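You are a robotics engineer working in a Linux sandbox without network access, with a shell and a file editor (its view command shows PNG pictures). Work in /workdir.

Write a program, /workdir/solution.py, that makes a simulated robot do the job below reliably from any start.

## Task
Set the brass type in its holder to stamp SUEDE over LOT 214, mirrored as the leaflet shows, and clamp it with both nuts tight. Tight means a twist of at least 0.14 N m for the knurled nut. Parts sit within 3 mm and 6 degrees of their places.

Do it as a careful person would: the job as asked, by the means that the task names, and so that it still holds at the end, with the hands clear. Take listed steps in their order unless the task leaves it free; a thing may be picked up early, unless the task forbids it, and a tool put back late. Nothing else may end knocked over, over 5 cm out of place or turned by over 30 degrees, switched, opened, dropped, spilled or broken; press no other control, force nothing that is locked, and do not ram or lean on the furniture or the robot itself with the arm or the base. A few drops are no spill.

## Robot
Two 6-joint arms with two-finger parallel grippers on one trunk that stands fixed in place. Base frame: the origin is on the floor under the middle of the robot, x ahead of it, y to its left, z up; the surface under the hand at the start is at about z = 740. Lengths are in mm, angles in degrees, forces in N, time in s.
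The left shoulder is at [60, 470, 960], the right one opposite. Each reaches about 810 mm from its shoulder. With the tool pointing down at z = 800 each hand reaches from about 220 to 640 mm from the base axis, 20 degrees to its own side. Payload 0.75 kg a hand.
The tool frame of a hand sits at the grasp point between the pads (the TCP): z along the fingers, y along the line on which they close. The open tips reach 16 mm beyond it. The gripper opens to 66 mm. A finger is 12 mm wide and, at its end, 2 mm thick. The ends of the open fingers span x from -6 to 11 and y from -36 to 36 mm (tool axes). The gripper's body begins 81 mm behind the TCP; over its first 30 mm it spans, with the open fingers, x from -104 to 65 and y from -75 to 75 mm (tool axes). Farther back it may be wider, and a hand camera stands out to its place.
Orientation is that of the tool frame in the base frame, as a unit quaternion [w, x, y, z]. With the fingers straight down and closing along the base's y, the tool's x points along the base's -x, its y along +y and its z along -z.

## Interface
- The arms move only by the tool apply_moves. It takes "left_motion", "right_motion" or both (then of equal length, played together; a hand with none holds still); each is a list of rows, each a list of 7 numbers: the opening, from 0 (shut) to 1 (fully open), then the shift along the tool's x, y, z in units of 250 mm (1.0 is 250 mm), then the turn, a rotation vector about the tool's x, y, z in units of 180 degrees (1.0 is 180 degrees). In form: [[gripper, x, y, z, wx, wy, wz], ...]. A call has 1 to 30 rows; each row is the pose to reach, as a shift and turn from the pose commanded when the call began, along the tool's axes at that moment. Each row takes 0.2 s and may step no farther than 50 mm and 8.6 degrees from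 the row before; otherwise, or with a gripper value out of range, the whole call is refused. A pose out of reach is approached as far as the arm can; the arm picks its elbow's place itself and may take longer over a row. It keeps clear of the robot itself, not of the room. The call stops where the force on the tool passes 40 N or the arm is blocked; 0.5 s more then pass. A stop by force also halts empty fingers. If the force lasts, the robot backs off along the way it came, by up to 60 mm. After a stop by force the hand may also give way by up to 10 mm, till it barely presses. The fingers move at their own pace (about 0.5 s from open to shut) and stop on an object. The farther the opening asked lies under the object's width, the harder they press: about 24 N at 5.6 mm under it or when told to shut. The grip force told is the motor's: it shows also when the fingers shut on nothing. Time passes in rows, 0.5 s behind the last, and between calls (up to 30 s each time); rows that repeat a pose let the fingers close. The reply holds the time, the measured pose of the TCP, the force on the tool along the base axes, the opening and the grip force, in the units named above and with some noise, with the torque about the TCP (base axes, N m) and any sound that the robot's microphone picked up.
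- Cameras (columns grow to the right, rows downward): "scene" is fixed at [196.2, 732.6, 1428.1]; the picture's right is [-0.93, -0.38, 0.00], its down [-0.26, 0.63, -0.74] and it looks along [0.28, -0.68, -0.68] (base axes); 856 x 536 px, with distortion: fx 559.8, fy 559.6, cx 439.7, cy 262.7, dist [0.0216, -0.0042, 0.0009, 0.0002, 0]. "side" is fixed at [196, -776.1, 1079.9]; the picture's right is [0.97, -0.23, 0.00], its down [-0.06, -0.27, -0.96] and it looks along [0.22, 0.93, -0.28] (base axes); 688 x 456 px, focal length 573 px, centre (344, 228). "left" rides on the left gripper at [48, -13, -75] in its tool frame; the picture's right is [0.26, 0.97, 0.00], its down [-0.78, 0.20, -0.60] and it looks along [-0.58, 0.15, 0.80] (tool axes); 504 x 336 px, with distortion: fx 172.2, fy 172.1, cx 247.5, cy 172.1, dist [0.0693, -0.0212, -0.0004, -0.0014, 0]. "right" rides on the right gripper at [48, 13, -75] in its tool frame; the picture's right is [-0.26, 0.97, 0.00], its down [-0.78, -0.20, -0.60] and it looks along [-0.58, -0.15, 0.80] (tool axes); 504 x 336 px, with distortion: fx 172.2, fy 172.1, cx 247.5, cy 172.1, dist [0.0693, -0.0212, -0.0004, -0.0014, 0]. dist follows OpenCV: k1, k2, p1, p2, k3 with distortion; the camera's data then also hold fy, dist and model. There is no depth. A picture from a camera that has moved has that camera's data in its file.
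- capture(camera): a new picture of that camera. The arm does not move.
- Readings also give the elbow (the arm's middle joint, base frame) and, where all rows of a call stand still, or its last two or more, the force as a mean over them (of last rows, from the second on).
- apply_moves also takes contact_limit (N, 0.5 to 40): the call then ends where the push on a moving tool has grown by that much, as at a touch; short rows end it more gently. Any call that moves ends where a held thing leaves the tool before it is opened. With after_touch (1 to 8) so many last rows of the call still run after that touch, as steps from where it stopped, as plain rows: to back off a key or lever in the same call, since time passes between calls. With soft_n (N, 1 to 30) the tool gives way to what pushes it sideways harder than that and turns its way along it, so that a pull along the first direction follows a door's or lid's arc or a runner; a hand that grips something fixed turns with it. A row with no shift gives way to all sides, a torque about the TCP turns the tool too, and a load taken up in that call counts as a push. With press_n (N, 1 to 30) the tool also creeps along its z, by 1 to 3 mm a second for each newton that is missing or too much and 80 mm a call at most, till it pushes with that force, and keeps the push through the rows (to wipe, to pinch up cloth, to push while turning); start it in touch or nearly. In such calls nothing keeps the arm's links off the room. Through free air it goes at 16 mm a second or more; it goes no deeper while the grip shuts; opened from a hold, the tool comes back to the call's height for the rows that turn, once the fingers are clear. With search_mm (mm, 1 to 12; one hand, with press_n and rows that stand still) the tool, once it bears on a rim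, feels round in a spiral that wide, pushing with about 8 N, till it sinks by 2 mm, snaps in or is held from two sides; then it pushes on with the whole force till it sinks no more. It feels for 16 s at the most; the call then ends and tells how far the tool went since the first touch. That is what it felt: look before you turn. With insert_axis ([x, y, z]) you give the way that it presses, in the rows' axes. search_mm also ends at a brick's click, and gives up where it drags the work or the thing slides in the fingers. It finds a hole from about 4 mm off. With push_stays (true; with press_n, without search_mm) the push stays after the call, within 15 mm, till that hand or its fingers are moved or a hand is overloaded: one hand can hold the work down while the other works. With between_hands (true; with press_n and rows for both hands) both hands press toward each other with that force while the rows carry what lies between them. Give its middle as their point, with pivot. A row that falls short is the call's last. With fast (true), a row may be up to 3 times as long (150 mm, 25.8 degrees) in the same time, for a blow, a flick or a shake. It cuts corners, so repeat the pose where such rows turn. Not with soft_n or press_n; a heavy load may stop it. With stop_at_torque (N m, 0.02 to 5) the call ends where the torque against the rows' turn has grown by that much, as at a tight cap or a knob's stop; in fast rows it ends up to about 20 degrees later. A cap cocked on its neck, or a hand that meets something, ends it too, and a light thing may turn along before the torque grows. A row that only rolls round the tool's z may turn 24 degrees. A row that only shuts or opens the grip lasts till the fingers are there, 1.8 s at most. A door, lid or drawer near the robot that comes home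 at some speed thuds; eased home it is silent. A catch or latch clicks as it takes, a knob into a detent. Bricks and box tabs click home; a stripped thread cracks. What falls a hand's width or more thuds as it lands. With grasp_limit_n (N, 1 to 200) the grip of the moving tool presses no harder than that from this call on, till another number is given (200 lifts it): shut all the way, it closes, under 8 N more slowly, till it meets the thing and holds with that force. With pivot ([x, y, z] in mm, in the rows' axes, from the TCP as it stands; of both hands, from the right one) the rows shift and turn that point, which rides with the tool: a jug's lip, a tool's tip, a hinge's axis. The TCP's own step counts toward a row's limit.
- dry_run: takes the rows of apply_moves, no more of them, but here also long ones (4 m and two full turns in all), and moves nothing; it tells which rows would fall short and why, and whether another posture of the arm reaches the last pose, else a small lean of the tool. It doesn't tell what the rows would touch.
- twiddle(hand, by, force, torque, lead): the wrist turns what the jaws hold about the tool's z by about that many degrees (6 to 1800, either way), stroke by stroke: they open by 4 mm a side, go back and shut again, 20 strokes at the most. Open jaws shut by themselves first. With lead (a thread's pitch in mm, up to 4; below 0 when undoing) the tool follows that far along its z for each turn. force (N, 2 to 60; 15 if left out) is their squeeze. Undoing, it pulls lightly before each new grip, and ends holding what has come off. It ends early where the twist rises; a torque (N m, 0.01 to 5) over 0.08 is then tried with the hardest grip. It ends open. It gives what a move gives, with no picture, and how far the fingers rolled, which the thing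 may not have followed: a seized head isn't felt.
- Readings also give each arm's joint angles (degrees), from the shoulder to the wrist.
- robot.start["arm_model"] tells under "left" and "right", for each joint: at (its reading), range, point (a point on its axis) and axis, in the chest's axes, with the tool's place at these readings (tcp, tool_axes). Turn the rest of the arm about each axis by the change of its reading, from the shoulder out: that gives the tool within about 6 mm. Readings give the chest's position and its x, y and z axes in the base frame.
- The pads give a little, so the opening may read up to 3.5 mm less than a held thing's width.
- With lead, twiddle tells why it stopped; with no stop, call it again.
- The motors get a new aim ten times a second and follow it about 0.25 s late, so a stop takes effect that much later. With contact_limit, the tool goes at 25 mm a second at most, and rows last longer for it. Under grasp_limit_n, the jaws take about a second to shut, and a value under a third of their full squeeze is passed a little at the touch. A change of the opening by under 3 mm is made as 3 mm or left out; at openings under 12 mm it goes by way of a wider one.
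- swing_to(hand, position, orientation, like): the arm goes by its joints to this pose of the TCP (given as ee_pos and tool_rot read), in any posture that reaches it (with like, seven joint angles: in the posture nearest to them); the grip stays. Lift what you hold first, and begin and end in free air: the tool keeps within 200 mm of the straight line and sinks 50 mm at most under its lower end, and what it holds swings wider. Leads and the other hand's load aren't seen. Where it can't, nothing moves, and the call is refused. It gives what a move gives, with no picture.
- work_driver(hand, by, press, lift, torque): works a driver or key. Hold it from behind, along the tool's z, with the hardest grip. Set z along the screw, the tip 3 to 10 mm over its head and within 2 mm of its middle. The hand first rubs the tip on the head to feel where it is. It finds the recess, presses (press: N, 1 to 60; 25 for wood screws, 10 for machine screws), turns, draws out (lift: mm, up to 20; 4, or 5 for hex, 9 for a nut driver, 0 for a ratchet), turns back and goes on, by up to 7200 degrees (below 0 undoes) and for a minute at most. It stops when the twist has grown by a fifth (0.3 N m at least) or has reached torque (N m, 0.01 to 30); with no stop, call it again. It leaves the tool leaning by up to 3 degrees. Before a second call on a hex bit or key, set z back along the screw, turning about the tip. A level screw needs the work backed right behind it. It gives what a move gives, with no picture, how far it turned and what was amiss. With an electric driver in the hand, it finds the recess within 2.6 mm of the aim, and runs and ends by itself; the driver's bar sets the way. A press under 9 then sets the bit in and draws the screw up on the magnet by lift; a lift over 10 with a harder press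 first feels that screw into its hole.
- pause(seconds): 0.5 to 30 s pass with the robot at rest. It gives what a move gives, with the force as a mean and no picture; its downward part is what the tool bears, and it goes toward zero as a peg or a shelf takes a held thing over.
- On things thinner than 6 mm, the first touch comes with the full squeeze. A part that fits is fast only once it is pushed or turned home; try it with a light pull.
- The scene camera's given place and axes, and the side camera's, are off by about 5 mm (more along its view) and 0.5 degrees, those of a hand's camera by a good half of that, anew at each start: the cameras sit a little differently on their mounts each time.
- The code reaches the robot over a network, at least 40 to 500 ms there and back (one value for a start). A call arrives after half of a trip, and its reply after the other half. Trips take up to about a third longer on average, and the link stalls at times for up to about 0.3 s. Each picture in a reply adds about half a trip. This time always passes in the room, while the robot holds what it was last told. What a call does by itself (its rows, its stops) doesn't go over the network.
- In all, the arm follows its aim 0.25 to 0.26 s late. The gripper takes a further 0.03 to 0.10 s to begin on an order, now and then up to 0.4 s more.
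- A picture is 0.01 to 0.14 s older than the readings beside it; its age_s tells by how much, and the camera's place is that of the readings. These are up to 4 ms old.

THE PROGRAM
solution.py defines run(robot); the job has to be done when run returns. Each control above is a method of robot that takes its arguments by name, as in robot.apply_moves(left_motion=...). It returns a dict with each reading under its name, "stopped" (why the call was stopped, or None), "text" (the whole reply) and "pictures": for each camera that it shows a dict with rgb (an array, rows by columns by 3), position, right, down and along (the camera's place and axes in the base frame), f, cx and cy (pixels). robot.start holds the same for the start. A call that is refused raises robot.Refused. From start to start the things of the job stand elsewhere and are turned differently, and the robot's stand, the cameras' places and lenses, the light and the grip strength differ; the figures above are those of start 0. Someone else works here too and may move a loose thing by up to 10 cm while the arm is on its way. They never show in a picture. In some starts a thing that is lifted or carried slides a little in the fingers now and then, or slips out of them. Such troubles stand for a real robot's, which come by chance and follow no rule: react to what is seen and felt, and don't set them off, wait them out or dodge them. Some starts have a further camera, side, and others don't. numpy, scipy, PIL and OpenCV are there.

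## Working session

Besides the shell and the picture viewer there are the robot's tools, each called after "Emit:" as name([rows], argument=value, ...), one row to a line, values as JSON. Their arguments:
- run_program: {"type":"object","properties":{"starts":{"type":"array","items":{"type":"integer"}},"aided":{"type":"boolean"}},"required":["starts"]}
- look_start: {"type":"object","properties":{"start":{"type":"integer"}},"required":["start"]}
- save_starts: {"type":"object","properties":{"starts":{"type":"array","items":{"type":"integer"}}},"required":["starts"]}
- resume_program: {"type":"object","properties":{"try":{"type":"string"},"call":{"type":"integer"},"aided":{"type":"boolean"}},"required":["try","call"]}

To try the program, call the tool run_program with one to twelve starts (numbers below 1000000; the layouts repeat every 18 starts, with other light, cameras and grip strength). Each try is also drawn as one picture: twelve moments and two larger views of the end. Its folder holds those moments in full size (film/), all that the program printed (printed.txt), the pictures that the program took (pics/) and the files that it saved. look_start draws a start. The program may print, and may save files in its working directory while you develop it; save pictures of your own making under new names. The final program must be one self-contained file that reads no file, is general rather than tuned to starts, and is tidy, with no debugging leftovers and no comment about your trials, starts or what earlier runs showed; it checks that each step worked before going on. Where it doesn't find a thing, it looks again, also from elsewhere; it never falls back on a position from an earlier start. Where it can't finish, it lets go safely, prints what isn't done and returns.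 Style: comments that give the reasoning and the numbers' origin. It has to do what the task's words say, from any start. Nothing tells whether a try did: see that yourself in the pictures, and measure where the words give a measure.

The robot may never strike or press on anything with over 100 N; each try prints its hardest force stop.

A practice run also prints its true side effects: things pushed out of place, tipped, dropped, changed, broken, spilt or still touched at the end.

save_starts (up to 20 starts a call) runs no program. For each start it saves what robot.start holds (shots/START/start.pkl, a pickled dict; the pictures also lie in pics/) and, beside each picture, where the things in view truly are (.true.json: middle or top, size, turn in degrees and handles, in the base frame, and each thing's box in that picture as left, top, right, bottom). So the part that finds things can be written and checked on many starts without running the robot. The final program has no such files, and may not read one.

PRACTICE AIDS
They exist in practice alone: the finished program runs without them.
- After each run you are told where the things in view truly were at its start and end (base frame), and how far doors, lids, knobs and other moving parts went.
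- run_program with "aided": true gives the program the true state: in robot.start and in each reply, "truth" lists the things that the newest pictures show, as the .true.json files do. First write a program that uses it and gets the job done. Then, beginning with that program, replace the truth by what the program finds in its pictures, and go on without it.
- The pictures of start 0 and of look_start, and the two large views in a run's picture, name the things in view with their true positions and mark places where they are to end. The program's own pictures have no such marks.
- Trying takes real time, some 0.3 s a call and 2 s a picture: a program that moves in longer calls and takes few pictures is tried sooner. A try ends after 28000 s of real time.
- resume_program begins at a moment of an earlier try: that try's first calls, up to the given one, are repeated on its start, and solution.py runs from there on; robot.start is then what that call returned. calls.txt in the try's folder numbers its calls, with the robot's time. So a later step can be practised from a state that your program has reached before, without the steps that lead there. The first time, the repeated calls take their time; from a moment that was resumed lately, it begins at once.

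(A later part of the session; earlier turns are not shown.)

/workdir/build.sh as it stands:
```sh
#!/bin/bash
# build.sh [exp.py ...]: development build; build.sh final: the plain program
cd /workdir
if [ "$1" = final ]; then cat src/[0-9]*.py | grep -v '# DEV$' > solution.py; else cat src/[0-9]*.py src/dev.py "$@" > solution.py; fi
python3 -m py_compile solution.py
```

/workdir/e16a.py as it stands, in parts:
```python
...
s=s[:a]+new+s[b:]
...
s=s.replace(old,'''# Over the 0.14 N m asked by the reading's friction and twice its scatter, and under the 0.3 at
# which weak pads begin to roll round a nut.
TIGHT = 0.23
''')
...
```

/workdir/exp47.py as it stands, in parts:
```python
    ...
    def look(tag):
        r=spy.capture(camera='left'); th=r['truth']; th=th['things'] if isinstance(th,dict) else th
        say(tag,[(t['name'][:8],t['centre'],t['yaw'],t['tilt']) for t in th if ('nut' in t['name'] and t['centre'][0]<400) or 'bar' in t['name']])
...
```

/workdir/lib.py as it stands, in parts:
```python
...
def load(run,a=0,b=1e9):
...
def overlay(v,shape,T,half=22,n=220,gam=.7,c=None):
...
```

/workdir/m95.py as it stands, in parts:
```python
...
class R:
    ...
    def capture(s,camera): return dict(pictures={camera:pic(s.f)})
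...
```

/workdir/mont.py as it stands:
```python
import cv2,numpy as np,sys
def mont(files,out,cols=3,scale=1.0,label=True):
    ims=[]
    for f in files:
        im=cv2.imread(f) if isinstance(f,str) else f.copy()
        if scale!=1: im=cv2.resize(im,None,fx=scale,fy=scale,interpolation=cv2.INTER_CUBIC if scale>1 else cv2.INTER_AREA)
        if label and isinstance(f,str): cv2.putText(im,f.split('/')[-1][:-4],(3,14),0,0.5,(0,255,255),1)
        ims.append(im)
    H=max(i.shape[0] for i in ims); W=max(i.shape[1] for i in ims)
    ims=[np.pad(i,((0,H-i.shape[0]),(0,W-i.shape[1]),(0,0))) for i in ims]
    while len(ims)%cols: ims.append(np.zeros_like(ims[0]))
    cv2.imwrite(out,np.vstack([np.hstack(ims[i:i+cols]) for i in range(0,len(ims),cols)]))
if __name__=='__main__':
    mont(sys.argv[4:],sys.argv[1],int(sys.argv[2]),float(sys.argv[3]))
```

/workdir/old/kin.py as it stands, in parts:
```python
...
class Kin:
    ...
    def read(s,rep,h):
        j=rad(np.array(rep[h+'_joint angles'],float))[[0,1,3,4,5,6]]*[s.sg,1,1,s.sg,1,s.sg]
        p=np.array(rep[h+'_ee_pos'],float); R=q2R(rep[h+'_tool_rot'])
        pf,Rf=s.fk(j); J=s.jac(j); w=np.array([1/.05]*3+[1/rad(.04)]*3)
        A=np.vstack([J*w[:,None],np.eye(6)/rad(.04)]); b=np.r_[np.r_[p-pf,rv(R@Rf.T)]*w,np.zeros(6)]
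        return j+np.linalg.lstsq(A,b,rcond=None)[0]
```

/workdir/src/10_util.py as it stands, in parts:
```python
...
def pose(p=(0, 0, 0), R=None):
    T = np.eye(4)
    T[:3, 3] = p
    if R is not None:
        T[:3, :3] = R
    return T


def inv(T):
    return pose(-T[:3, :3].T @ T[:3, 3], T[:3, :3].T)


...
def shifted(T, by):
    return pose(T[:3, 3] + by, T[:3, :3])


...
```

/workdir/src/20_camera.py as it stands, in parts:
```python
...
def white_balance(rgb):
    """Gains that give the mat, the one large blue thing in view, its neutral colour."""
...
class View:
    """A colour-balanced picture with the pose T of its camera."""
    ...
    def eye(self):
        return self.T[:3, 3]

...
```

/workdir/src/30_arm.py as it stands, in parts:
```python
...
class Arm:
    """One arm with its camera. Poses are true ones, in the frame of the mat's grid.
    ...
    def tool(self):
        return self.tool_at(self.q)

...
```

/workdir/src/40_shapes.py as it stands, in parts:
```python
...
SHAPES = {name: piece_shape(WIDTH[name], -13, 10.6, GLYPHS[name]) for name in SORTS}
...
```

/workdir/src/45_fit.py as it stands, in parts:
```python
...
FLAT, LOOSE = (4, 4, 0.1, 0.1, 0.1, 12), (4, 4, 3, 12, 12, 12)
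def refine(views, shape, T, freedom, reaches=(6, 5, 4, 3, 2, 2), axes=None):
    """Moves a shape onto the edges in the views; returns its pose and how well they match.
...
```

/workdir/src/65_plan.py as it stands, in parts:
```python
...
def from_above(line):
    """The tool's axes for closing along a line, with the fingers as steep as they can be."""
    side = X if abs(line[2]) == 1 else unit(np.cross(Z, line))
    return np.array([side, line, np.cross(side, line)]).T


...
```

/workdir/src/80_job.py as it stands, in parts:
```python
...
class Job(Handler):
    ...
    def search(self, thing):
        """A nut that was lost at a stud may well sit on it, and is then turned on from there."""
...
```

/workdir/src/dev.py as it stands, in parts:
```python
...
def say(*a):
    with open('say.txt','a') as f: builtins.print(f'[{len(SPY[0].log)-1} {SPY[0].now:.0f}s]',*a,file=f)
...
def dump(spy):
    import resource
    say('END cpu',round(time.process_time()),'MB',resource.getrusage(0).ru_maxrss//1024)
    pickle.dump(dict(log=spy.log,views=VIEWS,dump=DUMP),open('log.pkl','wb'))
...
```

```bash
cd /workdir && cat runs/084_start170/say.txt | cut -c1-420; grep -B12 -A3 "true\[-11.12" runs/059_start57/say.txt | sed 's/  */ /g' | cut -c1-150;  grep -B9 -A2 "true\[-9.07" runs/052_start6/say.txt | sed 's/  */ /g' | cut -c1-150; cat runs/083_start170/pics/747_left.json
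```

```text
[0 0s] {'left_ee_pos': [307.3, 46.5, 794.4], 'left_tool_rot': [0.019, 0.032, 0.999, 0.001], 'left_wrist_force': [-1.5, 2.3, 8.7], 'left_moment': [0.29, 0.24, 0.04], 'left_finger_gap': 19.5, 'left_grip_force': 22.6, 'left_joint angles': [60.5, 38.9, 0.0, 83.9, -2.3, 56.2, 58.0], 'left_elbow': [176.0, 266.0, 1156.0], "left joints allow a turn about the tool's z of": [230.0, -110.0]}
[1 0s] landed [('clamp ba', [391.0, 51.0, 767.0], -179.0, 0), ('knurled ', [312.0, 49.0, 783.0], 155.0, 1)]
[2 1479s] [307.1, 46.2, 794.4] [-1.6, 0.1, 9.8] 19.5 None 28.5
[3 1479s] spun [('clamp ba', [391.0, 51.0, 767.0], -179.0, 0), ('knurled ', [311.0, 47.0, 783.0], 125.0, 1)]
[4 1480s] [307.3, 45.8, 794.2] [-2.9, 3.1, 5.8] 19.5 None -1.4
[5 1480s] spun [('clamp ba', [391.0, 51.0, 767.0], -179.0, 0), ('knurled ', [310.0, 46.0, 783.0], 95.0, 1)]
[6 1482s] [307.2, 45.6, 794.2] [-6.6, 12.3, 4.9] 19.5 None -31.6
[7 1482s] spun [('clamp ba', [391.0, 51.0, 767.0], -179.0, 0), ('knurled ', [308.0, 45.0, 783.0], 65.0, 1)]
[8 1484s] [306.9, 44.8, 794.0] [-2.8, 4.0, 7.7] 19.5 None -61.7
[9 1484s] spun [('clamp ba', [391.0, 51.0, 767.0], -179.0, 0), ('knurled ', [307.0, 45.0, 783.0], 35.0, 2)]
[10 1485s] [306.4, 44.6, 794.1] [-0.3, -1.5, 8.1] 19.5 None -91.1
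[11 1485s] spun [('clamp ba', [391.0, 51.0, 767.0], -179.0, 0), ('knurled ', [305.0, 46.0, 783.0], 6.0, 2)]
[12 1487s] [305.7, 44.0, 793.8] [0.2, -3.9, 7.8] 19.5 None -121.3
[13 1487s] spun [('clamp ba', [391.0, 51.0, 767.0], -179.0, 0), ('knurled ', [303.0, 47.0, 783.0], -24.0, 2)]
[14 1489s] [305.5, 43.5, 793.7] [0.6, -5.0, 7.5] 19.5 None -151.0
[15 1489s] spun [('clamp ba', [391.0, 51.0, 767.0], -179.0, 0), ('knurled ', [304.0, 48.0, 783.0], -54.0, 2)]
[17 1491s] open [('clamp ba', [391.0, 51.0, 767.0], -179.0, 0), ('knurled ', [289.0, -15.0, 750.0], -31.0, 90)]
[17 1491s] END cpu 1 MB 86
[590 1316s] grasp nut right lean 7 width 22.0 gap 20.7 final True [-0.59 0.67 0.02]
[591 1316s] load nut [ 0.14 -0.01 0.01] [-0.01 0. -0. ] 0.59 gap 20.7 true[ 0.1 -0.28 -0.77] yaw 25 tilt 0/1
[591 1316s] slant 70 1 0
[595 1326s] slide [0.44 0.66 0.57 0.65 0.69 0.65] 0.65
[595 1326s] load nut [ 0.13 -0. 0.03] [-0.01 0.01 -0.01] 0.65 gap 20.7 true[-0.01 -0.4 -0.82] yaw 24 tilt 0/0
[595 1326s] holder [-0.19 0.23] 0.04 0.66 [True]
[597 1329s] slide [-0.03 0.6 0.17 0.59 0.3 0.58] 0.62
[597 1329s] load nut [-0.17 -0.02 0.03] [-0.04 0.03 -0.01] 0.62 gap 20.7 true[-0.15 -0.35 -0.41] yaw 25 tilt 0/0
[597 1329s] holder [-0.01 -0.05] -0.02 0.65 [True]
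[603 1342s] over [-0.19 0.34 2.98] down [-1.45 2.3 0.52]
[607 1348s] holder [ 0.02 -0.09] 0.05 0.62 [True]
[609 1350s] holder [-0.03 0.01] -0.07 0.61 [True]
[609 1350s] nut [82.04 0.07 15.09] 0.11 true[-11.12 -1.99 3.91] yaw 8 tilt 0/47
[609 1350s] TROUBLE the nut is not where it was expected
[617 1364s] on stud? [81.86 -0.03 8.02] 0.23
[632 1401s] spot nut [494.23 -93.37] ('nut', array([493.8 , -92.83, 775.02]), 45, np.float64(0.41))
[586 1452s] slide [2.65 0.41 3.01 0.41 3.44 0.41] 0.38
[586 1452s] load nut [0. 0.1 2.65] [-0.01 -0.02 -0. ] 0.41 gap 19.4 true[ 0.03 0.01 -2.73] yaw -52 tilt 0/1
[586 1452s] holder [-0.06 0.23] -0.04 0.67 [True]
[588 1455s] slide [-0.05 0.54 0.24 0.54 0.64 0.52] 0.55
[588 1455s] load nut [-0.05 0.12 0.01] [ 0. -0.01 0. ] 0.55 gap 19.4 true[-0.24 0.25 -2.21] yaw -52 tilt 1/1
[588 1455s] holder [-0.03 -0.04] -0.04 0.67 [True]
[593 1468s] over [-0.28 0.25 4.21] down [-0.96 1.03 0.86]
[597 1478s] holder [-0.19 -0.16] 0.13 0.5 [True]
[599 1481s] holder [ 0.09 -0.05] -0.04 0.53 [True]
[599 1481s] nut [81.99 -0.12 16.19] 0.11 true[-9.07 -5.11 0.67] yaw -1 tilt 0/90
[599 1481s] TROUBLE the nut is not where it was expected
[617 1528s] spot nut [464.9 -47.59] None
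{"position": [255.5, 35.7, 871.2], "right": [-0.194, 0.981, 0.0028], "down": [0.7629, 0.149, 0.6291], "along": [0.6168, 0.1243, -0.7773], "f": 172.2, "cx": 247.5, "cy": 172.1, "fy": 172.1, "dist": [0.0693, -0.0212, -0.0004, -0.0014, 0], "model": "radial", "age_s": 0.026}
```

```bash
cd /workdir && cat > exp48.py <<'E'
def main(spy):
    r=spy.start; say({k:v for k,v in r.items() if k.startswith('left')}, r.get('stopped'))
    r=spy.capture(camera='left'); th=r['truth']; th=th['things'] if isinstance(th,dict) else th
    say([(t['name'][:8],t['centre'],t['yaw'],t['tilt']) for t in th if ('nut' in t['name'] and t['centre'][0]<400) or 'bar' in t['name']], r['pictures']['left']['position'])
E
./build.sh exp48.py; grep -n "def pinches" -A48 src/65_plan.py; cat src/25_hand.py
```

```text
19:def pinches(thing):
20-    """Where the pads may take a thing: line of closing, middle (in its own axes), width, cost."""
21-    if thing.name == "nut":
22-        return [(about(Z, a) @ Y, 0 * Z, NUT, 0) for a in range(0, 360, 20)]
23-    if thing.shape is ON_EDGE:
24-        return [(s * Y, 0 * Z, BAR_HEIGHT, 0) for s in (1, -1)]
25-    if thing.name == "bar":
26-        return bar_pinches(0, 10)
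27-    (foot, body), top = thing.shape.parts, 10 if thing.name == "spacer" else FACE
28-    middle, width = Z * (body.z0 + body.z1) / 2, 2 * body.outline[1, 0] + 0.4
29-    holds = [(Y, middle, BODY, 0), (X, middle, width, 0)]
30-    if tilt(thing.T) > 60:          # fallen over: by its foot, or as a last resort with a pad on the face
31-        holds += [(Y, Z * (foot.z0 + foot.z1) / 2, FOOT, 3), (Z, Z * (foot.z0 + top) / 2, top - foot.z0, 9)]
32-    return [(s * line, *rest) for line, *rest in holds for s in (1, -1)]
33-
34-
35-def rough_pinches(thing):
36-    """Askew or off the middle: good enough to bring a thing nearer, but not to fit it."""
37-    if thing.shape is ON_EDGE:
38-        return [(line, along * X, *rest) for line, _, *rest in pinches(thing) for along in (15, -15, 35, -35)]
39-    if thing.name == "bar":
40-        return [hold for along in (0, 35, -35) for hold in bar_pinches(along, 30)]
41-    up, corners, holds = thing.T[2, :3], thing.shape.parts[-1].corners, []
42-    spins = (0,) if thing.name == "nut" else (-28, -14, 0, 14, 28)
43-    for (line, middle, width, cost), spin, roll in itertools.product(pinches(thing), spins, (-24, -12, 0, 12, 24)):
44-        skew = about(up, spin) @ about(unit(np.cross(up, line)), roll) @ line
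45-        holds.append((skew, middle, width + np.ptp(corners @ skew) - np.ptp(corners @ line),
46-                      cost + (spin / 20) ** 2 + (roll / 12) ** 2))
47-    return holds
48-
49-
50-def from_above(line):
51-    """The tool's axes for closing along a line, with the fingers as steep as they can be."""
52-    side = X if abs(line[2]) == 1 else unit(np.cross(Z, line))
53-    return np.array([side, line, np.cross(side, line)]).T
54-
55-
56-class Move(NamedTuple):
57-    """An arm takes a thing at the tool pose `grasp` and brings it to `target`."""
58-
59-    arm: Arm
60-    grasp: np.ndarray       # in the thing's axes, like the pinch's line and middle
61-    line: np.ndarray
62-    middle: np.ndarray
63-    width: float
64-    target: np.ndarray
65-    rest: np.ndarray        # where the thing comes to rest from there
66-    final: bool
67-    rough: bool = False


# ---------------------------------------------------------------- the hand's shape

TIP = 16.0          # the fingertips lie this far beyond the TCP
PAD_X = 3.3         # and the middle of their 11.5 mm width this far along the tool's x


def finger_points(gap, heights, across=4):
    """Points on both fingers (side, height over the tip, ...), as measured by touch and camera.

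    A finger is a wedge that grows wider and thicker from its tip; its inner face leans outward.
    """
    d = np.asarray(heights, float)[:, None, None]
    x = PAD_X - 0.04 * d + np.linspace(-1, 1, across)[:, None] * (5.75 + 0.29 * d)
    y = gap / 2 + np.concatenate([0.075 * d, np.minimum(2 + 0.42 * d, 31)], -1)
    points = np.stack(np.broadcast_arrays(x, y, TIP - d), -1).reshape(len(d), -1, 3)
    return np.array([points, points * [1, -1, 1]])


def finger_solids(tool, gap):
    slices = apply(tool, finger_points(gap, np.r_[-0.7, 4:82:4], 6))
    return [np.vstack(pair) for finger in slices for pair in zip(finger, finger[1:])]


def box_points(x0, x1, y0, y1, z0, z1, spacing=14):
    """Points on a box's lower face and up its corners."""
    x, y, z = (np.linspace(a, b, int((b - a) / spacing) + 2) for a, b in ((x0, x1), (y0, y1), (z0, z1)))
    return np.array([p for p in itertools.product(x, y, z)
                     if p[2] == z1 or (p[0] in (x0, x1) and p[1] in (y0, y1))])


# Rail, motor, camera and wrist, as the other hand's camera shows them.
PALM = np.vstack([box_points(-40, 28, -80, 80, -112, -67), box_points(-106, -38, -28, 28, -135, -81),
                  box_points(26, 65, -28, 28, -95, -60), box_points(-40, 40, -40, 40, -230, -112, 40)])
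PALM_CORNERS = PALM[ConvexHull(PALM).vertices]


def hand_points(gap):
    """Points on the hand, and how much more room than the fingertips each should be given."""
    fingers = finger_points(gap, [0, 2, 4, 6, 8, 10, 12, 15, 18, 22, 27, 33, 40, 48, 58, 70]).reshape(-1, 3)
    points = np.vstack([fingers, PALM])
    return points, np.clip((-10 - points[:, 2]) / 10, 0, 6)
```

Emit:
resume_program(try="083_start170", call=692, aided=true)

```text
start 170: the program ran to its end; ended at 1453 s after 1 calls; force stops 0; side effects: ls nut0 is still touched; picture: runs/085_start170/film.png
truly, at the start (base frame, mm): type holder middle [390.0, 48.0, 759.0], turned 1.0 degrees; brass type middle [616.0, -196.0, 753.0], turned 2.0 degrees; brass type middle [317.0, 451.0, 753.0], turned 171.0 degrees; brass type middle [295.0, 164.0, 753.0], turned 12.0 degrees; brass type middle [546.0, 303.0, 753.0], turned 44.0 degrees; brass type middle [306.0, 319.0, 753.0], turned -174.0 degrees; brass type middle [379.0, -230.0, 763.0], turned 109.0 degrees; brass type middle [444.0, 430.0, 753.0], turned -161.0 degrees; brass type middle [385.0, -75.0, 763.0], turned -135.0 degrees; spacer block middle [357.0, 227.0, 744.0], turned 143.0 degrees; brass type middle [306.0, 209.0, 753.0], turned 140.0 degrees; brass type middle [471.0, -43.0, 753.0], turned 126.0 degrees; brass type middle [466.0, -122.0, 753.0], turned 93.0 degrees; clamp bar middle [541.0, 89.0, 758.0], turned -95.0 degrees; knurled nut middle [351.0, 124.0, 744.0], turned 165.0 degrees; knurled nut middle [560.0, -224.0, 744.0], turned 68.0 degrees
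truly, at the end (base frame, mm): type holder middle [391.0, 48.0, 759.0], turned 1.0 degrees; brass type middle [432.0, 71.0, 769.0], turned 1.0 degrees; brass type middle [412.0, 70.0, 769.0], turned 1.0 degrees; brass type middle [350.0, 70.0, 769.0], turned 1.0 degrees; brass type middle [370.0, 70.0, 769.0], turned 1.0 degrees; brass type middle [391.0, 70.0, 769.0], turned 1.0 degrees; brass type middle [435.0, 31.0, 769.0], turned 0.0 degrees; brass type middle [418.0, 31.0, 769.0], turned 0.0 degrees; brass type middle [401.0, 31.0, 769.0], turned 0.0 degrees; spacer block middle [389.0, 31.0, 766.0], turned 1.0 degrees; brass type middle [377.0, 31.0, 769.0], turned 1.0 degrees; brass type middle [363.0, 31.0, 769.0], turned 0.0 degrees; brass type middle [349.0, 30.0, 769.0], turned 1.0 degrees; clamp bar middle [391.0, 51.0, 767.0], turned -179.0 degrees; knurled nut middle [313.0, 48.0, 783.0], turned 154.0 degrees; knurled nut middle [473.0, 51.0, 774.0], turned 169.0 degrees
```

```bash
cd /workdir; cat runs/085_start170/say.txt | cut -c1-420; for n in 738 742 745 747; do python3 -c "
import json;d=json.load(open('runs/083_start170/pics/${n}_left.json'));print(d['position'],d['along'])"; done; sed -n 95,200p src/65_plan.py
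```

```text
[0 0s] {'left_ee_pos': [308.8, 45.2, 795.1], 'left_tool_rot': [0.019, 0.032, 0.999, 0.0], 'left_wrist_force': [1.8, -2.6, 11.7], 'left_moment': [0.36, 0.26, 0.02], 'left_finger_gap': 19.6, 'left_grip_force': 22.6, 'left_joint angles': [60.4, 39.1, 0.0, 83.4, -2.3, 56.4, 57.9], 'left_elbow': [176.0, 265.0, 1155.0], "left joints allow a turn about the tool's z of": [230.0, -110.0]} None
[1 0s] [('clamp ba', [391.0, 51.0, 767.0], -179.0, 0), ('knurled ', [313.0, 48.0, 783.0], 154.0, 1)] [256.8  35.2 867.2]
[1 0s] END cpu 1 MB 86
[297.7, 112.5, 883.5] [0.6202, 0.0842, -0.7799]
[297.6, 113.6, 829.6] [0.617, 0.08, -0.7829]
[257.0, 35.5, 884.7] [0.6152, 0.1192, -0.7793]
[255.5, 35.7, 871.2] [0.6168, 0.1243, -0.7773]
        for steps in () if thing.name == "bar" else range(-6, 7):
            cost = np.roll(level.reshape(-1, len(LEANS)), -steps, 1).reshape(level.shape) + abs(steps) / 2
            better = (cost < self.put) & (abs(steps) * LEANS[1] <= limit) & ~self.final[:, None]
            self.tip[better], self.put[better] = steps * LEANS[1], cost[better]
        self.put[0] = np.inf
        self.put[self.final] *= lean_cost
        if not goals:                   # it is only to be stood up, anywhere
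            self.final[1:] = self.states[1:, 2, 2] > 0.99

    def costs(self):
        """For each state and grip: the tool's lean, the nearness of limits and of the table's
        edge, and a stretched elbow, with which the arm scatters most."""
        T = self.states[:, None] @ (self.frames @ pose([-PAD_X, 0, 3 - TIP]))
        cost = np.full(T.shape[:2], np.inf)
        for arm in self.bench.arms:
            steep = (T[..., 2, 2] < -np.cos(rad(53))) & [grip[0] is arm for grip in self.grips]
            low = T[steep]
            slack = arm.slack(np.array([low, pose(45 * Z) @ low, low @ pose(-45 * Z)])).min(0)
            palm = (low[:, 2, :3] @ PALM_CORNERS.T).min(1) + low[:, 2, 3] - MAT_Z
            lean = deg(np.arccos(-low[:, 2, 2].clip(-1, 1)))
            stretch = ramp(deg(arm.joints_for(low)[:, 2]), 65, 29)
            cost[steep] = np.where((slack > 0) & (palm > 7), (lean / 30) ** 2 + ramp(slack, 10, 0)
                                   + 2 * ramp(palm, 25, 7) + 2 * stretch ** 2, np.inf)
        return cost + ramp(self.states[:, :1, 3] - self.bench.layout.low[0], EDGE_ZONE, 0) ** 2

    def to_go(self):
        """The cost from each state to a goal, and from holding each grip; by value iteration."""
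        to_go = np.where(self.final, 0, np.inf)
        for _ in range(5):
            holding = (self.put + to_go[:, None]).min(0)
            to_go = np.where(self.final, 0, (self.take + holding).min(1) + EXTRA_MOVE)
        return to_go, holding

    def best_chain(self):
        """(from, grip, to) for each move; empty if there is none."""
        to_go, holding = self.to_go()
        chain, state = [], 0
        while np.isfinite(to_go[0]) and not self.final[state]:
            grip = np.argmin(self.take[state] + holding)
            chain.append((state, grip, np.argmin(self.put[:, grip] + to_go)))
            state = chain[-1][2]
        return chain

    def target(self, state, grip):
        T, corners = self.states[state], self.thing.shape.corners
        R = about((T @ self.frames[grip])[:3, 1], self.tip[state, grip]) @ T[:3, :3]
        lift = (corners @ T[2, :3]).min() - (corners @ R[2]).min()
        if self.thing.name == "bar":    # held askew, it has one finger under it
            lift += BAR_WIDTH * abs(self.frames[grip][2, 1])
        return pose(T[:3, 3] + lift * Z, R)

    def grasps(self, grip):
        """The tool's poses in the thing's axes for each of the fingertips' places."""
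        frame = self.frames[grip]
        grasps = frame @ [pose(place - [PAD_X, 0, TIP]) for place in FINGERTIPS]
        if self.thing.name == "bar":
            # No finger fits between bar and type, so the tips go no deeper than its underside.
            # Held off its middle it droops, so what touches it is centred.
            pads = apply(grasps[0], finger_points(self.grips[grip][2], range(12))[:, :, ::2].reshape(2, -1, 3))
            deeper = frame[:3, 2] * (pads[..., 2].min(1).max() + BAR_HEIGHT / 2 - 0.3) / -frame[2, 2]
            touching = (pads + deeper)[abs(pads[..., 2] + deeper[2]) < BAR_HEIGHT / 2]
            grasps = pose(deeper + X * (frame[0, 3] - touching[:, 0].mean())) @ grasps
        return grasps

    def crowding(self, taking, state, grip):
        """What each place of the fingertips costs at one end of a move; the best is charged once."""
        if (taking, state, grip) not in self.checked:
            width, grasps = self.grips[grip][2], self.grasps(grip)
            poses = (self.states[state] if taking else self.target(state, grip)) @ grasps
            wide = width + (APPROACH if taking else RELEASE)
            if self.thing.name == "bar":
                usable = (FINGERTIPS[:, 0] == 0) & (FINGERTIPS[:, 2] > 3)
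            elif self.thing.name == "nut":          # for its stud, on the wrist's axis
                at_stud = self.bench.holder.beside(self.states[state, :2, 3]) < 0 and not taking
                usable = ((FINGERTIPS[:, 0] == PAD_X) | (not at_stud)) & (FINGERTIPS[:, 2] > 0)
            else:                                   # off the piece's own foot
                fingers = finger_points(width + 3, range(0, 24, 2)).reshape(-1, 3)
                usable = np.array([self.thing.shape.distance(apply(T, fingers)).min() > 1.4 for T in grasps])
            room = np.where(usable, 20.0, 0)
            # The open hand comes and goes along its fingers, the loaded one straight up and down.
            for height, (way, gap) in itertools.product((0, 7, 18, 35), ((-poses[0, :3, 2], wide), (Z, width - 1))):
                if (room > 0.6).any():
                    raised = pose(way * height) @ poses[room > 0.6]
                    room[room > 0.6] = np.minimum(room[room > 0.6], self.bench.room(raised, gap, [self.thing]))
            cost = np.where(room > 0.6, 2 * ramp(room, 3, 0) ** 2, np.inf) + LOOSE_HOLD
            (self.take if taking else self.put)[state, grip] += max(cost.min() - 0.3, 0)
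            self.checked[taking, state, grip] = cost
        return self.checked[taking, state, grip]

    def first_move(self):
        """None if there is no way."""
        while len(self.checked) < 1500:
            chain, known = self.best_chain(), len(self.checked)
            if not chain:
                break
            costs = [self.crowding(True, start, grip) + self.crowding(False, end, grip)
                     for start, grip, end in chain]
            blocked = [link for link, cost in zip(chain, costs) if np.isinf(cost.min())]
            if len(self.checked) == known and blocked:      # each end is free, but not for one hold
                self.put[blocked[0][2], blocked[0][1]] = np.inf
            elif len(self.checked) == known:
                _, grip, end = chain[0]
                arm, frame, width, _ = self.grips[grip]
                return Move(arm, self.grasps(grip)[costs[0].argmin()], frame[:3, 1], frame[:3, 3], width,
                            self.target(end, grip), self.states[end], self.final[end])
        return None
```

```bash
cd /workdir; cat lib.py | cut -c1-220; cat src/45_fit.py; grep -n -i "nut" src/40_shapes.py src/50_find.py src/60_bench.py
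```

```text
import glob,pickle,sys,json,time
for f in sorted(glob.glob('/workdir/src/[0-9]*.py')): exec(compile(open(f).read(),f,'exec'))
from mont import mont
say=print; truth_miss=lambda *a:''; checkpoint=lambda *a:0
np.set_printoptions(precision=2,suppress=True,linewidth=170)
def load(run,a=0,b=1e9):
    f=sorted(glob.glob(f'/workdir/runs/{run}/log.pkl'))[-1]; d=pickle.load(open(f,'rb')); V=[]
    caps=[i for i,l in enumerate(d['log']) if l[0]=='capture']
    files=sorted(glob.glob(f[:-7]+'pics/*.png'),key=lambda s:int(s.split('/')[-1].split('_')[0])); files=dict(zip(caps[::-1],files[::-1]))
    for m in d['views']:
        if not a<=m['call']<=b: continue
        p=d['log'][m['call']][2]['pictures'][m['arm']]
        v=View(p if 'rgb' in p else dict(p,rgb=cv2.imread(files[m['call']])[...,::-1]),m['gains']); v.__dict__.update(m); v.tool=v.T@inv(v.cam); V.append(v.without(finger_solids(v.tool,v.gap)))
    return d,V
def bgr(a): return np.ascontiguousarray(np.clip(a,0,255).astype(np.uint8)[...,::-1])
def rect(v,T,x0,x1,y0,y1,s,img=None):
    """plane z=0 of frame T, x to the right, y up"""
    xs,ys=np.arange(x0,x1,s)+s/2,np.arange(y1,y0,-s)-s/2
    P=np.stack([*np.meshgrid(xs,ys),np.zeros((len(ys),len(xs)))],-1)
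    return cv2.remap(v.rgb if img is None else img,v.pixels(apply(T,P)).astype(np.float32),None,cv2.INTER_CUBIC)
def gridded(im,x0,x1,y0,y1,s,step=10,gam=1.0,lines=False):
    im=bgr(255*(np.clip(im,0,255)/255)**gam)
    for x in range(int(np.ceil(x0/step))*step,int(x1),step):
        u=int((x-x0)/s); cv2.line(im,(u,0),(u,im.shape[0] if lines else 14),(0,200,255) if x==0 else (0,200,0),1); cv2.putText(im,str(x),(u+1,10),0,.33,(0,0,255))
    for y in range(int(np.ceil(y0/step))*step,int(y1),step):
        u=int((y1-y)/s); cv2.line(im,(0,u),(im.shape[1] if lines else 14,u),(0,200,255) if y==0 else (0,200,0),1); cv2.putText(im,str(y),(0,u-1),0,.33,(0,0,255))
    return im
def stack(vs,T,x0,x1,y0,y1,s,pw=2):
    acc=0;W=0
    xs,ys=np.arange(x0,x1,s)+s/2,np.arange(y1,y0,-s)-s/2
    P=apply(T,np.stack([*np.meshgrid(xs,ys),np.zeros((len(ys),len(xs)))],-1))
    for v in vs:
        uv=v.pixels(P).astype(np.float32); d=v.eye-P; r=norm(d,axis=-1)
        w=v.sees(uv)*(np.maximum(d@T[:3,2],0)/r**2*100)**pw
        acc=acc+w[...,None]*cv2.remap(v.rgb,uv,None,cv2.INTER_CUBIC); W=W+w
    return (acc/(W[...,None]+1e-9)).astype(np.float32)
def facing(v,c,half=24,n=160):
    """virtual upright camera aimed at c"""
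    d=unit(c-v.eye); r=unit(np.cross(d,Z)); u=np.cross(r,d)
    return rect(v,pose(c,np.array([r,u,-d]).T),-half,half,-half,half,2*half/n)
def overlay(v,shape,T,half=22,n=220,gam=.7,c=None):
    c=T[:3,3] if c is None else c
    d=unit(c-v.eye); r=unit(np.cross(d,Z)); u=np.cross(r,d); F=pose(c,np.array([r,u,-d]).T)
    im=bgr(255*(np.clip(rect(v,F,-half,half,-half,half,2*half/n),0,255)/255)**gam)
    if shape is None: return im
    m=shape.marks[~shape.hides(shape.marks[:,:3],apply(inv(T),v.eye))]
    P=apply(inv(F)@T,m[:,:3]); e=apply(inv(F),v.eye); P=P[:,:2]*e[2]/(e[2]-P[:,2:])
    for x,y in P:
        i,j=int((half-y)*n/2/half),int((x+half)*n/2/half)
        if 0<=i<n and 0<=j<n: im[i,j]=(0,0,255) if n<200 else (0,255,0)
    return im
def groups(run):
    d,V=load(run); G={}
    for v in V:
        if v.tag: G.setdefault(tuple(v.tag[1]),[]).append(v)
    out=[]
    for t in d['dump']['truth']:
        c=np.array(t['centre'])+d['dump']['off']
        vs=[v for k in G for v in G[k] if v.tag[0]==t['name'] and norm(np.array(k)-c)<(3 if t['size'][0]<100 else 100)]
        out.append((t,c,vs))
    return out,V
def thing_of(t):
    if t is None: return None
    if t['name'] in SHAPES: return Thing(t['name'],t['T'],score=t['score'])
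    parts=[Prism(*p) for p in t['parts']]
    return Thing(t['name'],t['T'],Shape(parts,[p.edges(5) if t['name']=='type' else p.edges(200) for p in parts]),t['score'])
def bench_of(d,key='state',robot=None):
    s=d['dump'][key]
    class R: start=d['log'][0][2] if 'arm_model' in d['log'][0][2] and len(d['log'][0][2].get('pictures',()))>1 else pickle.load(open('/workdir/shots/0/start.pkl','rb'))
    b=Job(robot or R)
    for a,f,si in zip(b.arms,s['fits'],s['sight']): a.fit=f.copy(); a.sightings=list(si)
    L=b.layout=Layout.__new__(Layout); L.__dict__.update(s['layout']); L.fixtures=[thing_of(t) for t in L.fixtures]
    L.leaflet=L.fixtures[0]; L.boards=[t for t in L.fixtures if t.name=='board']
    b.holder,b.rest=(thing_of(s[k]) for k in ('holder','rest'))
    b.loose=[thing_of(t) for t in s['loose']]; b.fitted=[thing_of(t) for t in s['fitted']]
    return b
def raw_views(run,a=0,b=1e9):
    """views of a run without log: nominal camera poses"""
    V=[]; gains={}
    for f in sorted(glob.glob(f'/workdir/runs/{run}/pics/*.json'),key=lambda s:int(s.split('/')[-1].split('_')[0])):
        n,cam=f.split('/')[-1][:-5].split('_'); n=int(n)
        if cam not in('left','right') or not(n==0 or a<=n<=b): continue
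        p=json.load(open(f)); p['rgb']=cv2.imread(f[:-4]+'png')[...,::-1]
        gains.setdefault(cam,white_balance(p['rgb'])); v=View(p,gains[cam]); v.n=n; v.cam_name=cam
        if a<=n<=b: V.append(v)
    return V


# ---------------------------------------------------------------- fitting shapes to pictures

def edge_offsets(view, shape, T, reach):
    """For each visible mark: how far the strongest nearby edge lies from it (px), how clear
    that edge is (0 to 1), the mark's place, and its pixel shift per mm of movement."""
    marks = shape.marks[~shape.hides(shape.marks[:, :3], apply(inv(T), view.eye))]
    points = apply(T, marks[:, :3])
    uv = view.pixels(points)
    keep = view.sees(uv)
    points, uv, marks = points[keep], uv[keep], marks[keep]
    if len(points) < 4:
        return np.zeros(0), np.zeros(0), np.zeros((0, 3)), np.zeros((0, 3))
    shifts = (view.pixels(points[:, None] + 0.1 * np.eye(3)) - uv[:, None]) / 0.1
    along = unit(np.einsum("ni,nij->nj", marks[:, 3:] @ T[:3, :3].T, shifts))
    normal = along[:, ::-1] * [1, -1]
    steps = np.arange(-reach - 1.5, reach + 1.6, 0.5)
    line = uv[:, None] + steps[:, None] * normal[:, None]
    colour = sum(sample(view.tone, line + k * along[:, None]) for k in (-1, 0, 1)) / 3
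    contrast = norm(colour[:, 4:] - colour[:, :-4], axis=-1) * view.sees(line[:, 2:-2])
    steps, middle = steps[3:-3], contrast[:, 1:-1]
    peaks = middle * (middle >= contrast[:, :-2]) * (middle >= contrast[:, 2:])
    best = np.argmax(peaks * np.exp(-(steps / reach) ** 2), axis=1)
    rows = np.arange(len(best))
    before, top, after = (contrast[rows, best + k] for k in range(3))
    offset = steps[best] + 0.25 * (before - after) / np.minimum(before - 2 * top + after, -1e-6)
    clarity = peaks[rows, best] ** 2 / (peaks[rows, best] ** 2 + 2.0 ** 2)
    return offset.clip(-reach, reach), clarity, points, np.einsum("nij,nj->ni", shifts, normal)


# How far a pose may be off: mm along three axes, then degrees about them.
FLAT, LOOSE = (4, 4, 0.1, 0.1, 0.1, 12), (4, 4, 3, 12, 12, 12)


def refine(views, shape, T, freedom, reaches=(6, 5, 4, 3, 2, 2), axes=None):
    """Moves a shape onto the edges in the views; returns its pose and how well they match.

    `freedom` counts in the shape's own axes unless others are given.
    """
    start, R = T, T[:3, :3] if axes is None else axes
    spread = np.maximum(np.r_[freedom[:3], rad(freedom[3:])], 1e-5)
    for reach in reaches:
        offset, clarity, points, gain = map(np.concatenate, zip(
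            *(edge_offsets(view, shape, T, reach) for view in views)))
        if len(offset) < 10:
            return start, 0.0
        J = np.c_[gain @ R, np.cross(points - T[:3, 3], gain) @ R]
        moved = np.r_[(T - start)[:3, 3] @ R, turn_of(T[:3, :3] @ start[:3, :3].T) @ R]
        step = np.zeros(6)
        for _ in range(3):
            w = clarity / (1 + ((offset - J @ step) / (0.4 * reach)) ** 2) ** 2
            step = np.linalg.solve((J.T * w) @ J + np.diag(spread ** -2),
                                   J.T @ (w * offset) - moved / spread ** 2)
        T = pose(T[:3, 3] + R @ step[:3], turn(R @ step[3:]) @ T[:3, :3])
    return T, np.mean(clarity * np.exp(-(offset - J @ step) ** 2 / 1.5))
src/40_shapes.py:102:NUT, NUT_HEIGHT = 22.0, 9.0
src/40_shapes.py:117:def nut_shape():
src/40_shapes.py:118:    disc = Prism(circle(NUT - 0.4), -NUT_HEIGHT / 2, NUT_HEIGHT / 2)
src/40_shapes.py:154:SHAPES.update(spacer=piece_shape(9, -10, 9.8), nut=nut_shape(), bar=bar_shape(), rest=rest_shape(),
src/50_find.py:157:            "nut": share["steel"] > 0.5 and share["gold"] < 0.15,
src/50_find.py:182:    """A nut, the spacer or an unread type near xy, however it lies; scored by its edges."""
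src/50_find.py:184:    material = {"type": "brass", "spacer": "grey", "nut": "steel"}[name]
src/50_find.py:195:                   or (name != "nut" and abs(guess[:3, 0] @ T[:3, 0]) < 0.92) for T in chosen):
src/60_bench.py:8:STOCK = {"bar": 1, "nut": 2, "type": 13, "spacer": 1}       # 11 sorts for the job and 2 spares
src/60_bench.py:20:        self.loose = []         # types, spacer, bar and nuts that lie about
src/60_bench.py:67:        for degrees in range(0, 360, 20 if thing.name == "nut" else 30):
src/60_bench.py:312:        if alike and len(alike) >= (2 if thing.name in ("E", "nut") else 1):
src/60_bench.py:340:        elif kind == "nut":
```

```bash
cd /workdir && sed -n 115,124p src/40_shapes.py; sed -n 148,205p src/50_find.py; cat > m122.py <<'E'
exec(open('/workdir/lib.py').read())
run='083_start170'
class R:
    start=pickle.load(open('/workdir/shots/170/start.pkl','rb')) if glob.glob('/workdir/shots/170/start.pkl') else pickle.load(open('/workdir/shots/8/start.pkl','rb'))
    def capture(camera): return dict(pictures={camera:R.p})
arm=Arm(R,'left'); arm.gains=white_balance(cv2.imread(f'runs/{run}/pics/000_left.png')[...,::-1])
fs=sorted(glob.glob(f'runs/{run}/pics/*_left.json'),key=lambda s:int(s.split('/')[-1].split('_')[0])); V={}
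for k,f in enumerate(fs[1:]):
    n=int(f.split('/')[-1].split('_')[0])
    if n>750: break
    if k>22 and n<725 and k%4: continue
    R.p=json.load(open(f)); R.p['rgb']=cv2.imread(f[:-4]+'png')[...,::-1]
    arm.gap={738:36,742:19.6,745:19.6,747:19.6}.get(n,66); v=arm.look()
    if n>725: v.tool=arm.tool; v.arm=None; V[n]=v; print(n,v.located is not None,arm.drift,arm.tool[:3,3])
pickle.dump({n:{k:x for k,x in v.__dict__.items()} for n,v in V.items()},open('v170.pkl','wb'))
E
python3 m122.py
```

```text
def nut_shape():
    disc = Prism(circle(NUT - 0.4), -NUT_HEIGHT / 2, NUT_HEIGHT / 2)
    return Shape([disc], [disc.edges(1.8)] + [outline_marks(circle(6.2), z, 1) for z in (disc.z0, disc.z1)])


def bar_shape():
    bar = box(-95, 95, -BAR_WIDTH / 2, BAR_WIDTH / 2, -BAR_HEIGHT / 2, BAR_HEIGHT / 2)
    return Shape([bar], [bar.edges(4)] + [outline_marks(circle(7, x), bar.z1, 1) for x in (-STUD_X, STUD_X)])
    pixels = [(view, uv[view.sees(uv)]) for view, uv in zip(views, pixels)]
    count = 255 * max(sum(len(uv) for _, uv in pixels), 1)
    return {material: sum(sample(view.classes[material], uv).sum() for view, uv in pixels if len(uv)) / count
            for material in views[0].classes}


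def looks_like(views, thing):
    share = colours(views, thing)
    return {"type": share["gold"] > 0.15 and share["brass"] > 0.4,
            "nut": share["steel"] > 0.5 and share["gold"] < 0.15,
            "spacer": share["grey"] > 0.2 and share["gold"] < 0.15,
            "bar": share["blue"] > 0.5}[thing.kind]


def outline_scores(views, shape, material, poses):
    """How well each pose's outline, shifted by up to 10 mm, covers the material; and the shifts."""
    centre, size, cell, scores = poses[0][:3, 3], 48, 1.25, 0
    corners = [np.array([apply(T, part.corners) for T in poses]) for part in shape.parts]
    bar = 0.3 if material == "grey" else 0.5        # the spacer's sides mirror the mat
    for view in views:
        uv, eye = view.pixels(square(size + 16, cell) + centre), view.eye - centre
        shares = (sample(view.classes[material], uv) / 255 - bar) * view.sees(uv)
        cuts, offsets = windows(shares * unit(eye)[2], size)
        drawn = np.zeros((len(poses), size, size), np.uint8)
        for part in corners:
            sight = part - view.eye
            flat = (eye[:2] - sight[..., :2] * eye[2] / sight[..., 2:]) / cell + (size - 1) / 2
            for canvas, points in zip(drawn, np.int32(flat * 16)):
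                cv2.fillConvexPoly(canvas, cv2.convexHull(points), 1, shift=4)
        scores = scores + cuts @ np.float32(drawn.reshape(len(poses), -1).T)
    return scores, offsets * cell


def find_posture(views, name, xy, grounds):
    """A nut, the spacer or an unread type near xy, however it lies; scored by its edges."""
    shapes = list(BLANKS.values()) if name == "type" else [SHAPES[name]]
    material = {"type": "brass", "spacer": "grey", "nut": "steel"}[name]
    typical, found = shapes[len(shapes) // 2], []
    for ups, keep in ((resting_ups(typical), 5), (leaning_ups(typical), 4)):
        level = len(ups) == len(resting_ups(typical))
        poses = [resting(typical, up, xy, ground, degrees)
                 for ground in grounds for up in ups for degrees in range(0, 360, 15)]
        scores, offsets = outline_scores(views, typical, material, poses)
        chosen = []
        for k in np.argsort(-scores.max(0)):
            guess = shifted(poses[k], [*offsets[scores[:, k].argmax()], 0])
            if all(abs(guess[:3, :3] - T[:3, :3])[:, 2].max() > 0.3 or abs(guess[2, 3] - T[2, 3]) > 8
                   or (name != "nut" and abs(guess[:3, 0] @ T[:3, 0]) < 0.92) for T in chosen):
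                chosen.append(guess)
                if len(chosen) == keep:
                    break
        for guess, shape in itertools.product(chosen, shapes):
            up = guess[2, :3]
            guess = shifted(guess, Z * ((typical.corners @ up).min() - (shape.corners @ up).min()))
            T, score = refine(views, shape, guess, FLAT if level else LOOSE, axes=np.eye(3))
            found.append(Thing(name, T, shape, score * (1 if level else 0.85)))
    return max(found, key=lambda thing: thing.score)

732 True [-0.56  0.07  0.08] [446.97  61.47 819.79]
734 True [-0.34  0.06 -0.25] [463.78  34.86 827.9 ]
736 True [0.12 0.09 0.1 ] [490.25  47.67 824.13]
738 True [ 0.33 -0.04  0.49] [332.48 103.01 811.75]
742 True [0.12 0.17 0.37] [332.39 104.34 757.58]
745 True [0.11 0.08 0.22] [291.61  29.16 812.79]
747 True [-0.04  0.32 -0.01] [290.16  30.17 799.24]
```

```bash
cd /workdir && cat > m123.py <<'E'
exec(open('/workdir/lib.py').read())
V={}
for n,d in pickle.load(open('v170.pkl','rb')).items():
    v=View.__new__(View); v.__dict__.update(d); V[n]=v
sh=SHAPES['nut']; ims=[]
for n in (738,742):
    v=V[n]; res={}
    for dx,dy in itertools.product(range(-8,9,2),(-3,0,3)):
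        T,s=refine([v],sh,pose([332.4+dx,104.3+dy,744.5]),FLAT,axes=np.eye(3)); res[tuple(np.round(T[:2,3]*2)/2)]=(s,T)
    for k,(s,T) in sorted(res.items(),key=lambda r:-r[1][0])[:6]: print(n,T[:3,3],round(s,2))
    best=max(res.values(),key=lambda r:r[0])[1]
    ims+=[overlay(v,sh,best,18,300,.5),overlay(v,sh,pose([332.4,104.3,744.5]),18,300,.5)]
H=inv(V[742].tool)@best; print('in hand',H[:3,3])
for n in (745,747):
    v=V[n]; ims.append(overlay(v,sh,v.tool@H,18,300,.5))
    print(n,refine([v],sh,v.tool@H,(1,.1,.2,.5,.3,.5))[1])
mont(ims,'tmp.png',3)
E
python3 m123.py
```

```text
738 [333.04 104.6  744.5 ] 0.54
738 [334.18 102.82 744.5 ] 0.22
738 [330.13 106.76 744.5 ] 0.16
738 [338.06  97.98 744.5 ] 0.15
738 [336.7  108.83 744.5 ] 0.14
738 [324.03 106.9  744.5 ] 0.14
742 [335.89 103.75 744.49] 0.6
742 [335.89 103.76 744.49] 0.6
742 [328.65  99.85 744.5 ] 0.18
742 [337.17 106.12 744.5 ] 0.17
742 [339.67 104.26 744.5 ] 0.17
742 [327.87 103.93 744.5 ] 0.16
in hand [-3.52 -0.42 13.1 ]
745 0.4583845447974026
747 0.48235834366199315
```

View /workdir/tmp.png

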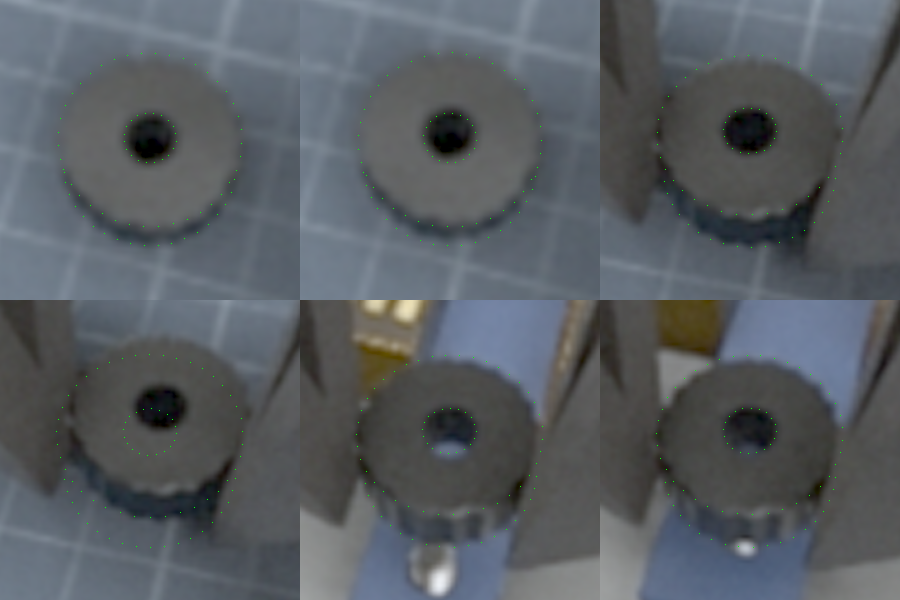

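```bash
cd /workdir && cat > m124.py <<'E'
exec(open('/workdir/lib.py').read())
V={}
for n,d in pickle.load(open('v170.pkl','rb')).items():
    v=View.__new__(View); v.__dict__.update(d); V[n]=v
sh=SHAPES['nut']
for x0 in (332.2,332.6,333.04,333.5):
    H=inv(V[742].tool)@pose([x0,104.4,744.5]); H[1,3]=0
    for n in (742,745,747):
        v=V[n]; before=v.tool@H; axes=from_above(v.tool[:3,1])
        T,s=refine([v],sh,before,(1,.1,.2,.5,.3,.5),(6,5,4,3,2,2),axes); H=inv(v.tool)@T
        fits=[refine([v],sh,shifted(before,-k*Z),(.03,.1,2,.5,.3,.5),(6,5,4,3,2,2),axes) for k in (0,3,6)]
        print(x0,n,H[:3,3],round(s,2),np.array([[(before-f[0])[2,3],f[1]] for f in fits]).ravel())
E
python3 m124.py; grep -h "load nut" runs/0[5-8]*/say.txt | sed 's/  */ /g; s/\[ /[/g' | python3 -c "
import sys,re,numpy as np
R=[(abs(float(m[1])),float(m[2]),l) for l in sys.stdin for m in [re.search(r'nut \[(\S+) .*?\] \[.*?\] (\S+) gap',l)] if m]
print(len(R),np.percentile([r[0] for r in R],[50,90,97,100]),np.percentile([r[1] for r in R],[0,1,3,10,50]))
for r in sorted(R,key=lambda r:r[1])[:8]: print(r[2].strip()[:130])
for r in sorted(R)[-6:]: print(r[2].strip()[:130])"
```

```text
332.2 742 [ 0.21 -0.   13.08] 0.1 [-1.61  0.1   3.67  0.1   6.69  0.08]
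332.2 745 [ 0.17 -0.   13.09] 0.16 [-0.26  0.15  1.45  0.13  6.38  0.15]
332.2 747 [-0.02 -0.   13.08] 0.11 [-4.06  0.21  1.53  0.09  6.6   0.09]
332.6 742 [-3.21 -0.04 13.06] 0.53 [-3.89  0.24  4.27  0.1   4.77  0.1 ]
332.6 745 [-3.32 -0.05 13.09] 0.45 [0.28 0.43 0.43 0.41 7.43 0.24]
332.6 747 [-3.29 -0.07 13.12] 0.46 [0.49 0.46 0.64 0.45 7.85 0.16]
333.04 742 [-3.27 -0.04 13.07] 0.54 [-3.58  0.28  4.99  0.1   5.39  0.1 ]
333.04 745 [-3.36 -0.05 13.1 ] 0.45 [0.36 0.43 0.51 0.42 7.54 0.25]
333.04 747 [-3.3  -0.07 13.14] 0.46 [0.53 0.47 0.69 0.46 7.93 0.16]
333.5 742 [-3.32 -0.05 13.09] 0.55 [-2.98  0.32  3.06  0.1   6.16  0.11]
333.5 745 [-3.44 -0.05 13.11] 0.46 [0.43 0.44 0.57 0.42 7.63 0.25]
333.5 747 [-3.33 -0.07 13.15] 0.46 [0.63 0.48 0.78 0.47 8.08 0.16]
412 [0.22 0.91 1.57 3.04] [0.19   0.33   0.3733 0.42   0.53  ]
[513 1090s] load nut [0. -0.01 2.03] [-0.05 -0.01 0. ] 0.19 gap 19.4 true[0.19 2.53 -1.66] yaw -26 tilt 0/179
[1033 2382s] load nut [-0.26 0.01 -0.01] [-0. 0.01 0. ] 0.21 gap 19.5 true[1.09 -0.15 -0.14] yaw -25 tilt 30/150
[495 1074s] load nut [-0.42 -0.01 -0. ] [-0.03 0.02 -0.01] 0.28 gap 20.7 true[-0.2 -0.84 -0.45] yaw 6 tilt 0/0
[1080 2504s] load nut [-0.9 -0.01 -0.06] [0. 0.03 -0. ] 0.32 gap 19.5 true[0.71 -0.28 -0.33] yaw -24 tilt 150/150
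[555 1143s] load nut [1.08 -0. 0.02] [-0.02 0.01 -0.01] 0.33 gap 19.6 true[0.04 -0.27 -1.04] yaw 45 tilt 0/0
[166 425s] load nut [0.36 -0.01 0.02] [-0.01 0.01 -0. ] 0.33 gap 20.7 true[0.7 -0.29 -0.1 ] yaw 81 tilt 0/1
[442 924s] load nut [-0.09 -0.01 0.01] [-0.01 0.01 0. ] 0.34 gap 20.2 true[1.28 -0.08 0.54] yaw 82 tilt 0/0
[1076 2493s] load nut [0.3 0.01 0. ] [-0.01 0. 0.02] 0.36 gap 19.5 true[-0.23 -0.49 1.35] yaw -90 tilt 90/90
[552 1229s] load nut [-2.56 -0.01 -0.04] [-0.04 0. -0. ] 0.57 gap 20.0 true[0.13 -0.13 -1.05] yaw -78 tilt 0/0
[567 1109s] load nut [-2.62 -0.02 -0.03] [0.01 0.03 0. ] 0.55 gap 19.4 true[-0.93 0.08 -0.17] yaw 42 tilt 0/0
[374 842s] load nut [-2.67 -0.03 -0.05] [-0.06 0.01 0.01] 0.68 gap 19.4 true[-0.45 -0.3 -1.14] yaw -58 tilt 0/1
[358 862s] load nut [-2.82 -0. -0.02] [-0.01 0.03 -0. ] 0.47 gap 19.6 true[0.85 0.04 -1.11] yaw -87 tilt 0/0
[460 975s] load nut [-2.84 0.16 -0.06] [0.01 0.02 0. ] 0.59 gap 19.5 true[0.74 -0.45 -0.27] yaw 87 tilt 0/0
[420 950s] load nut [-3.04 -0.32 -0.07] [-0.01 0.01 -0. ] 0.63 gap 19.5 true[0.45 0.53 -1.16] yaw -89 tilt 0/1
```

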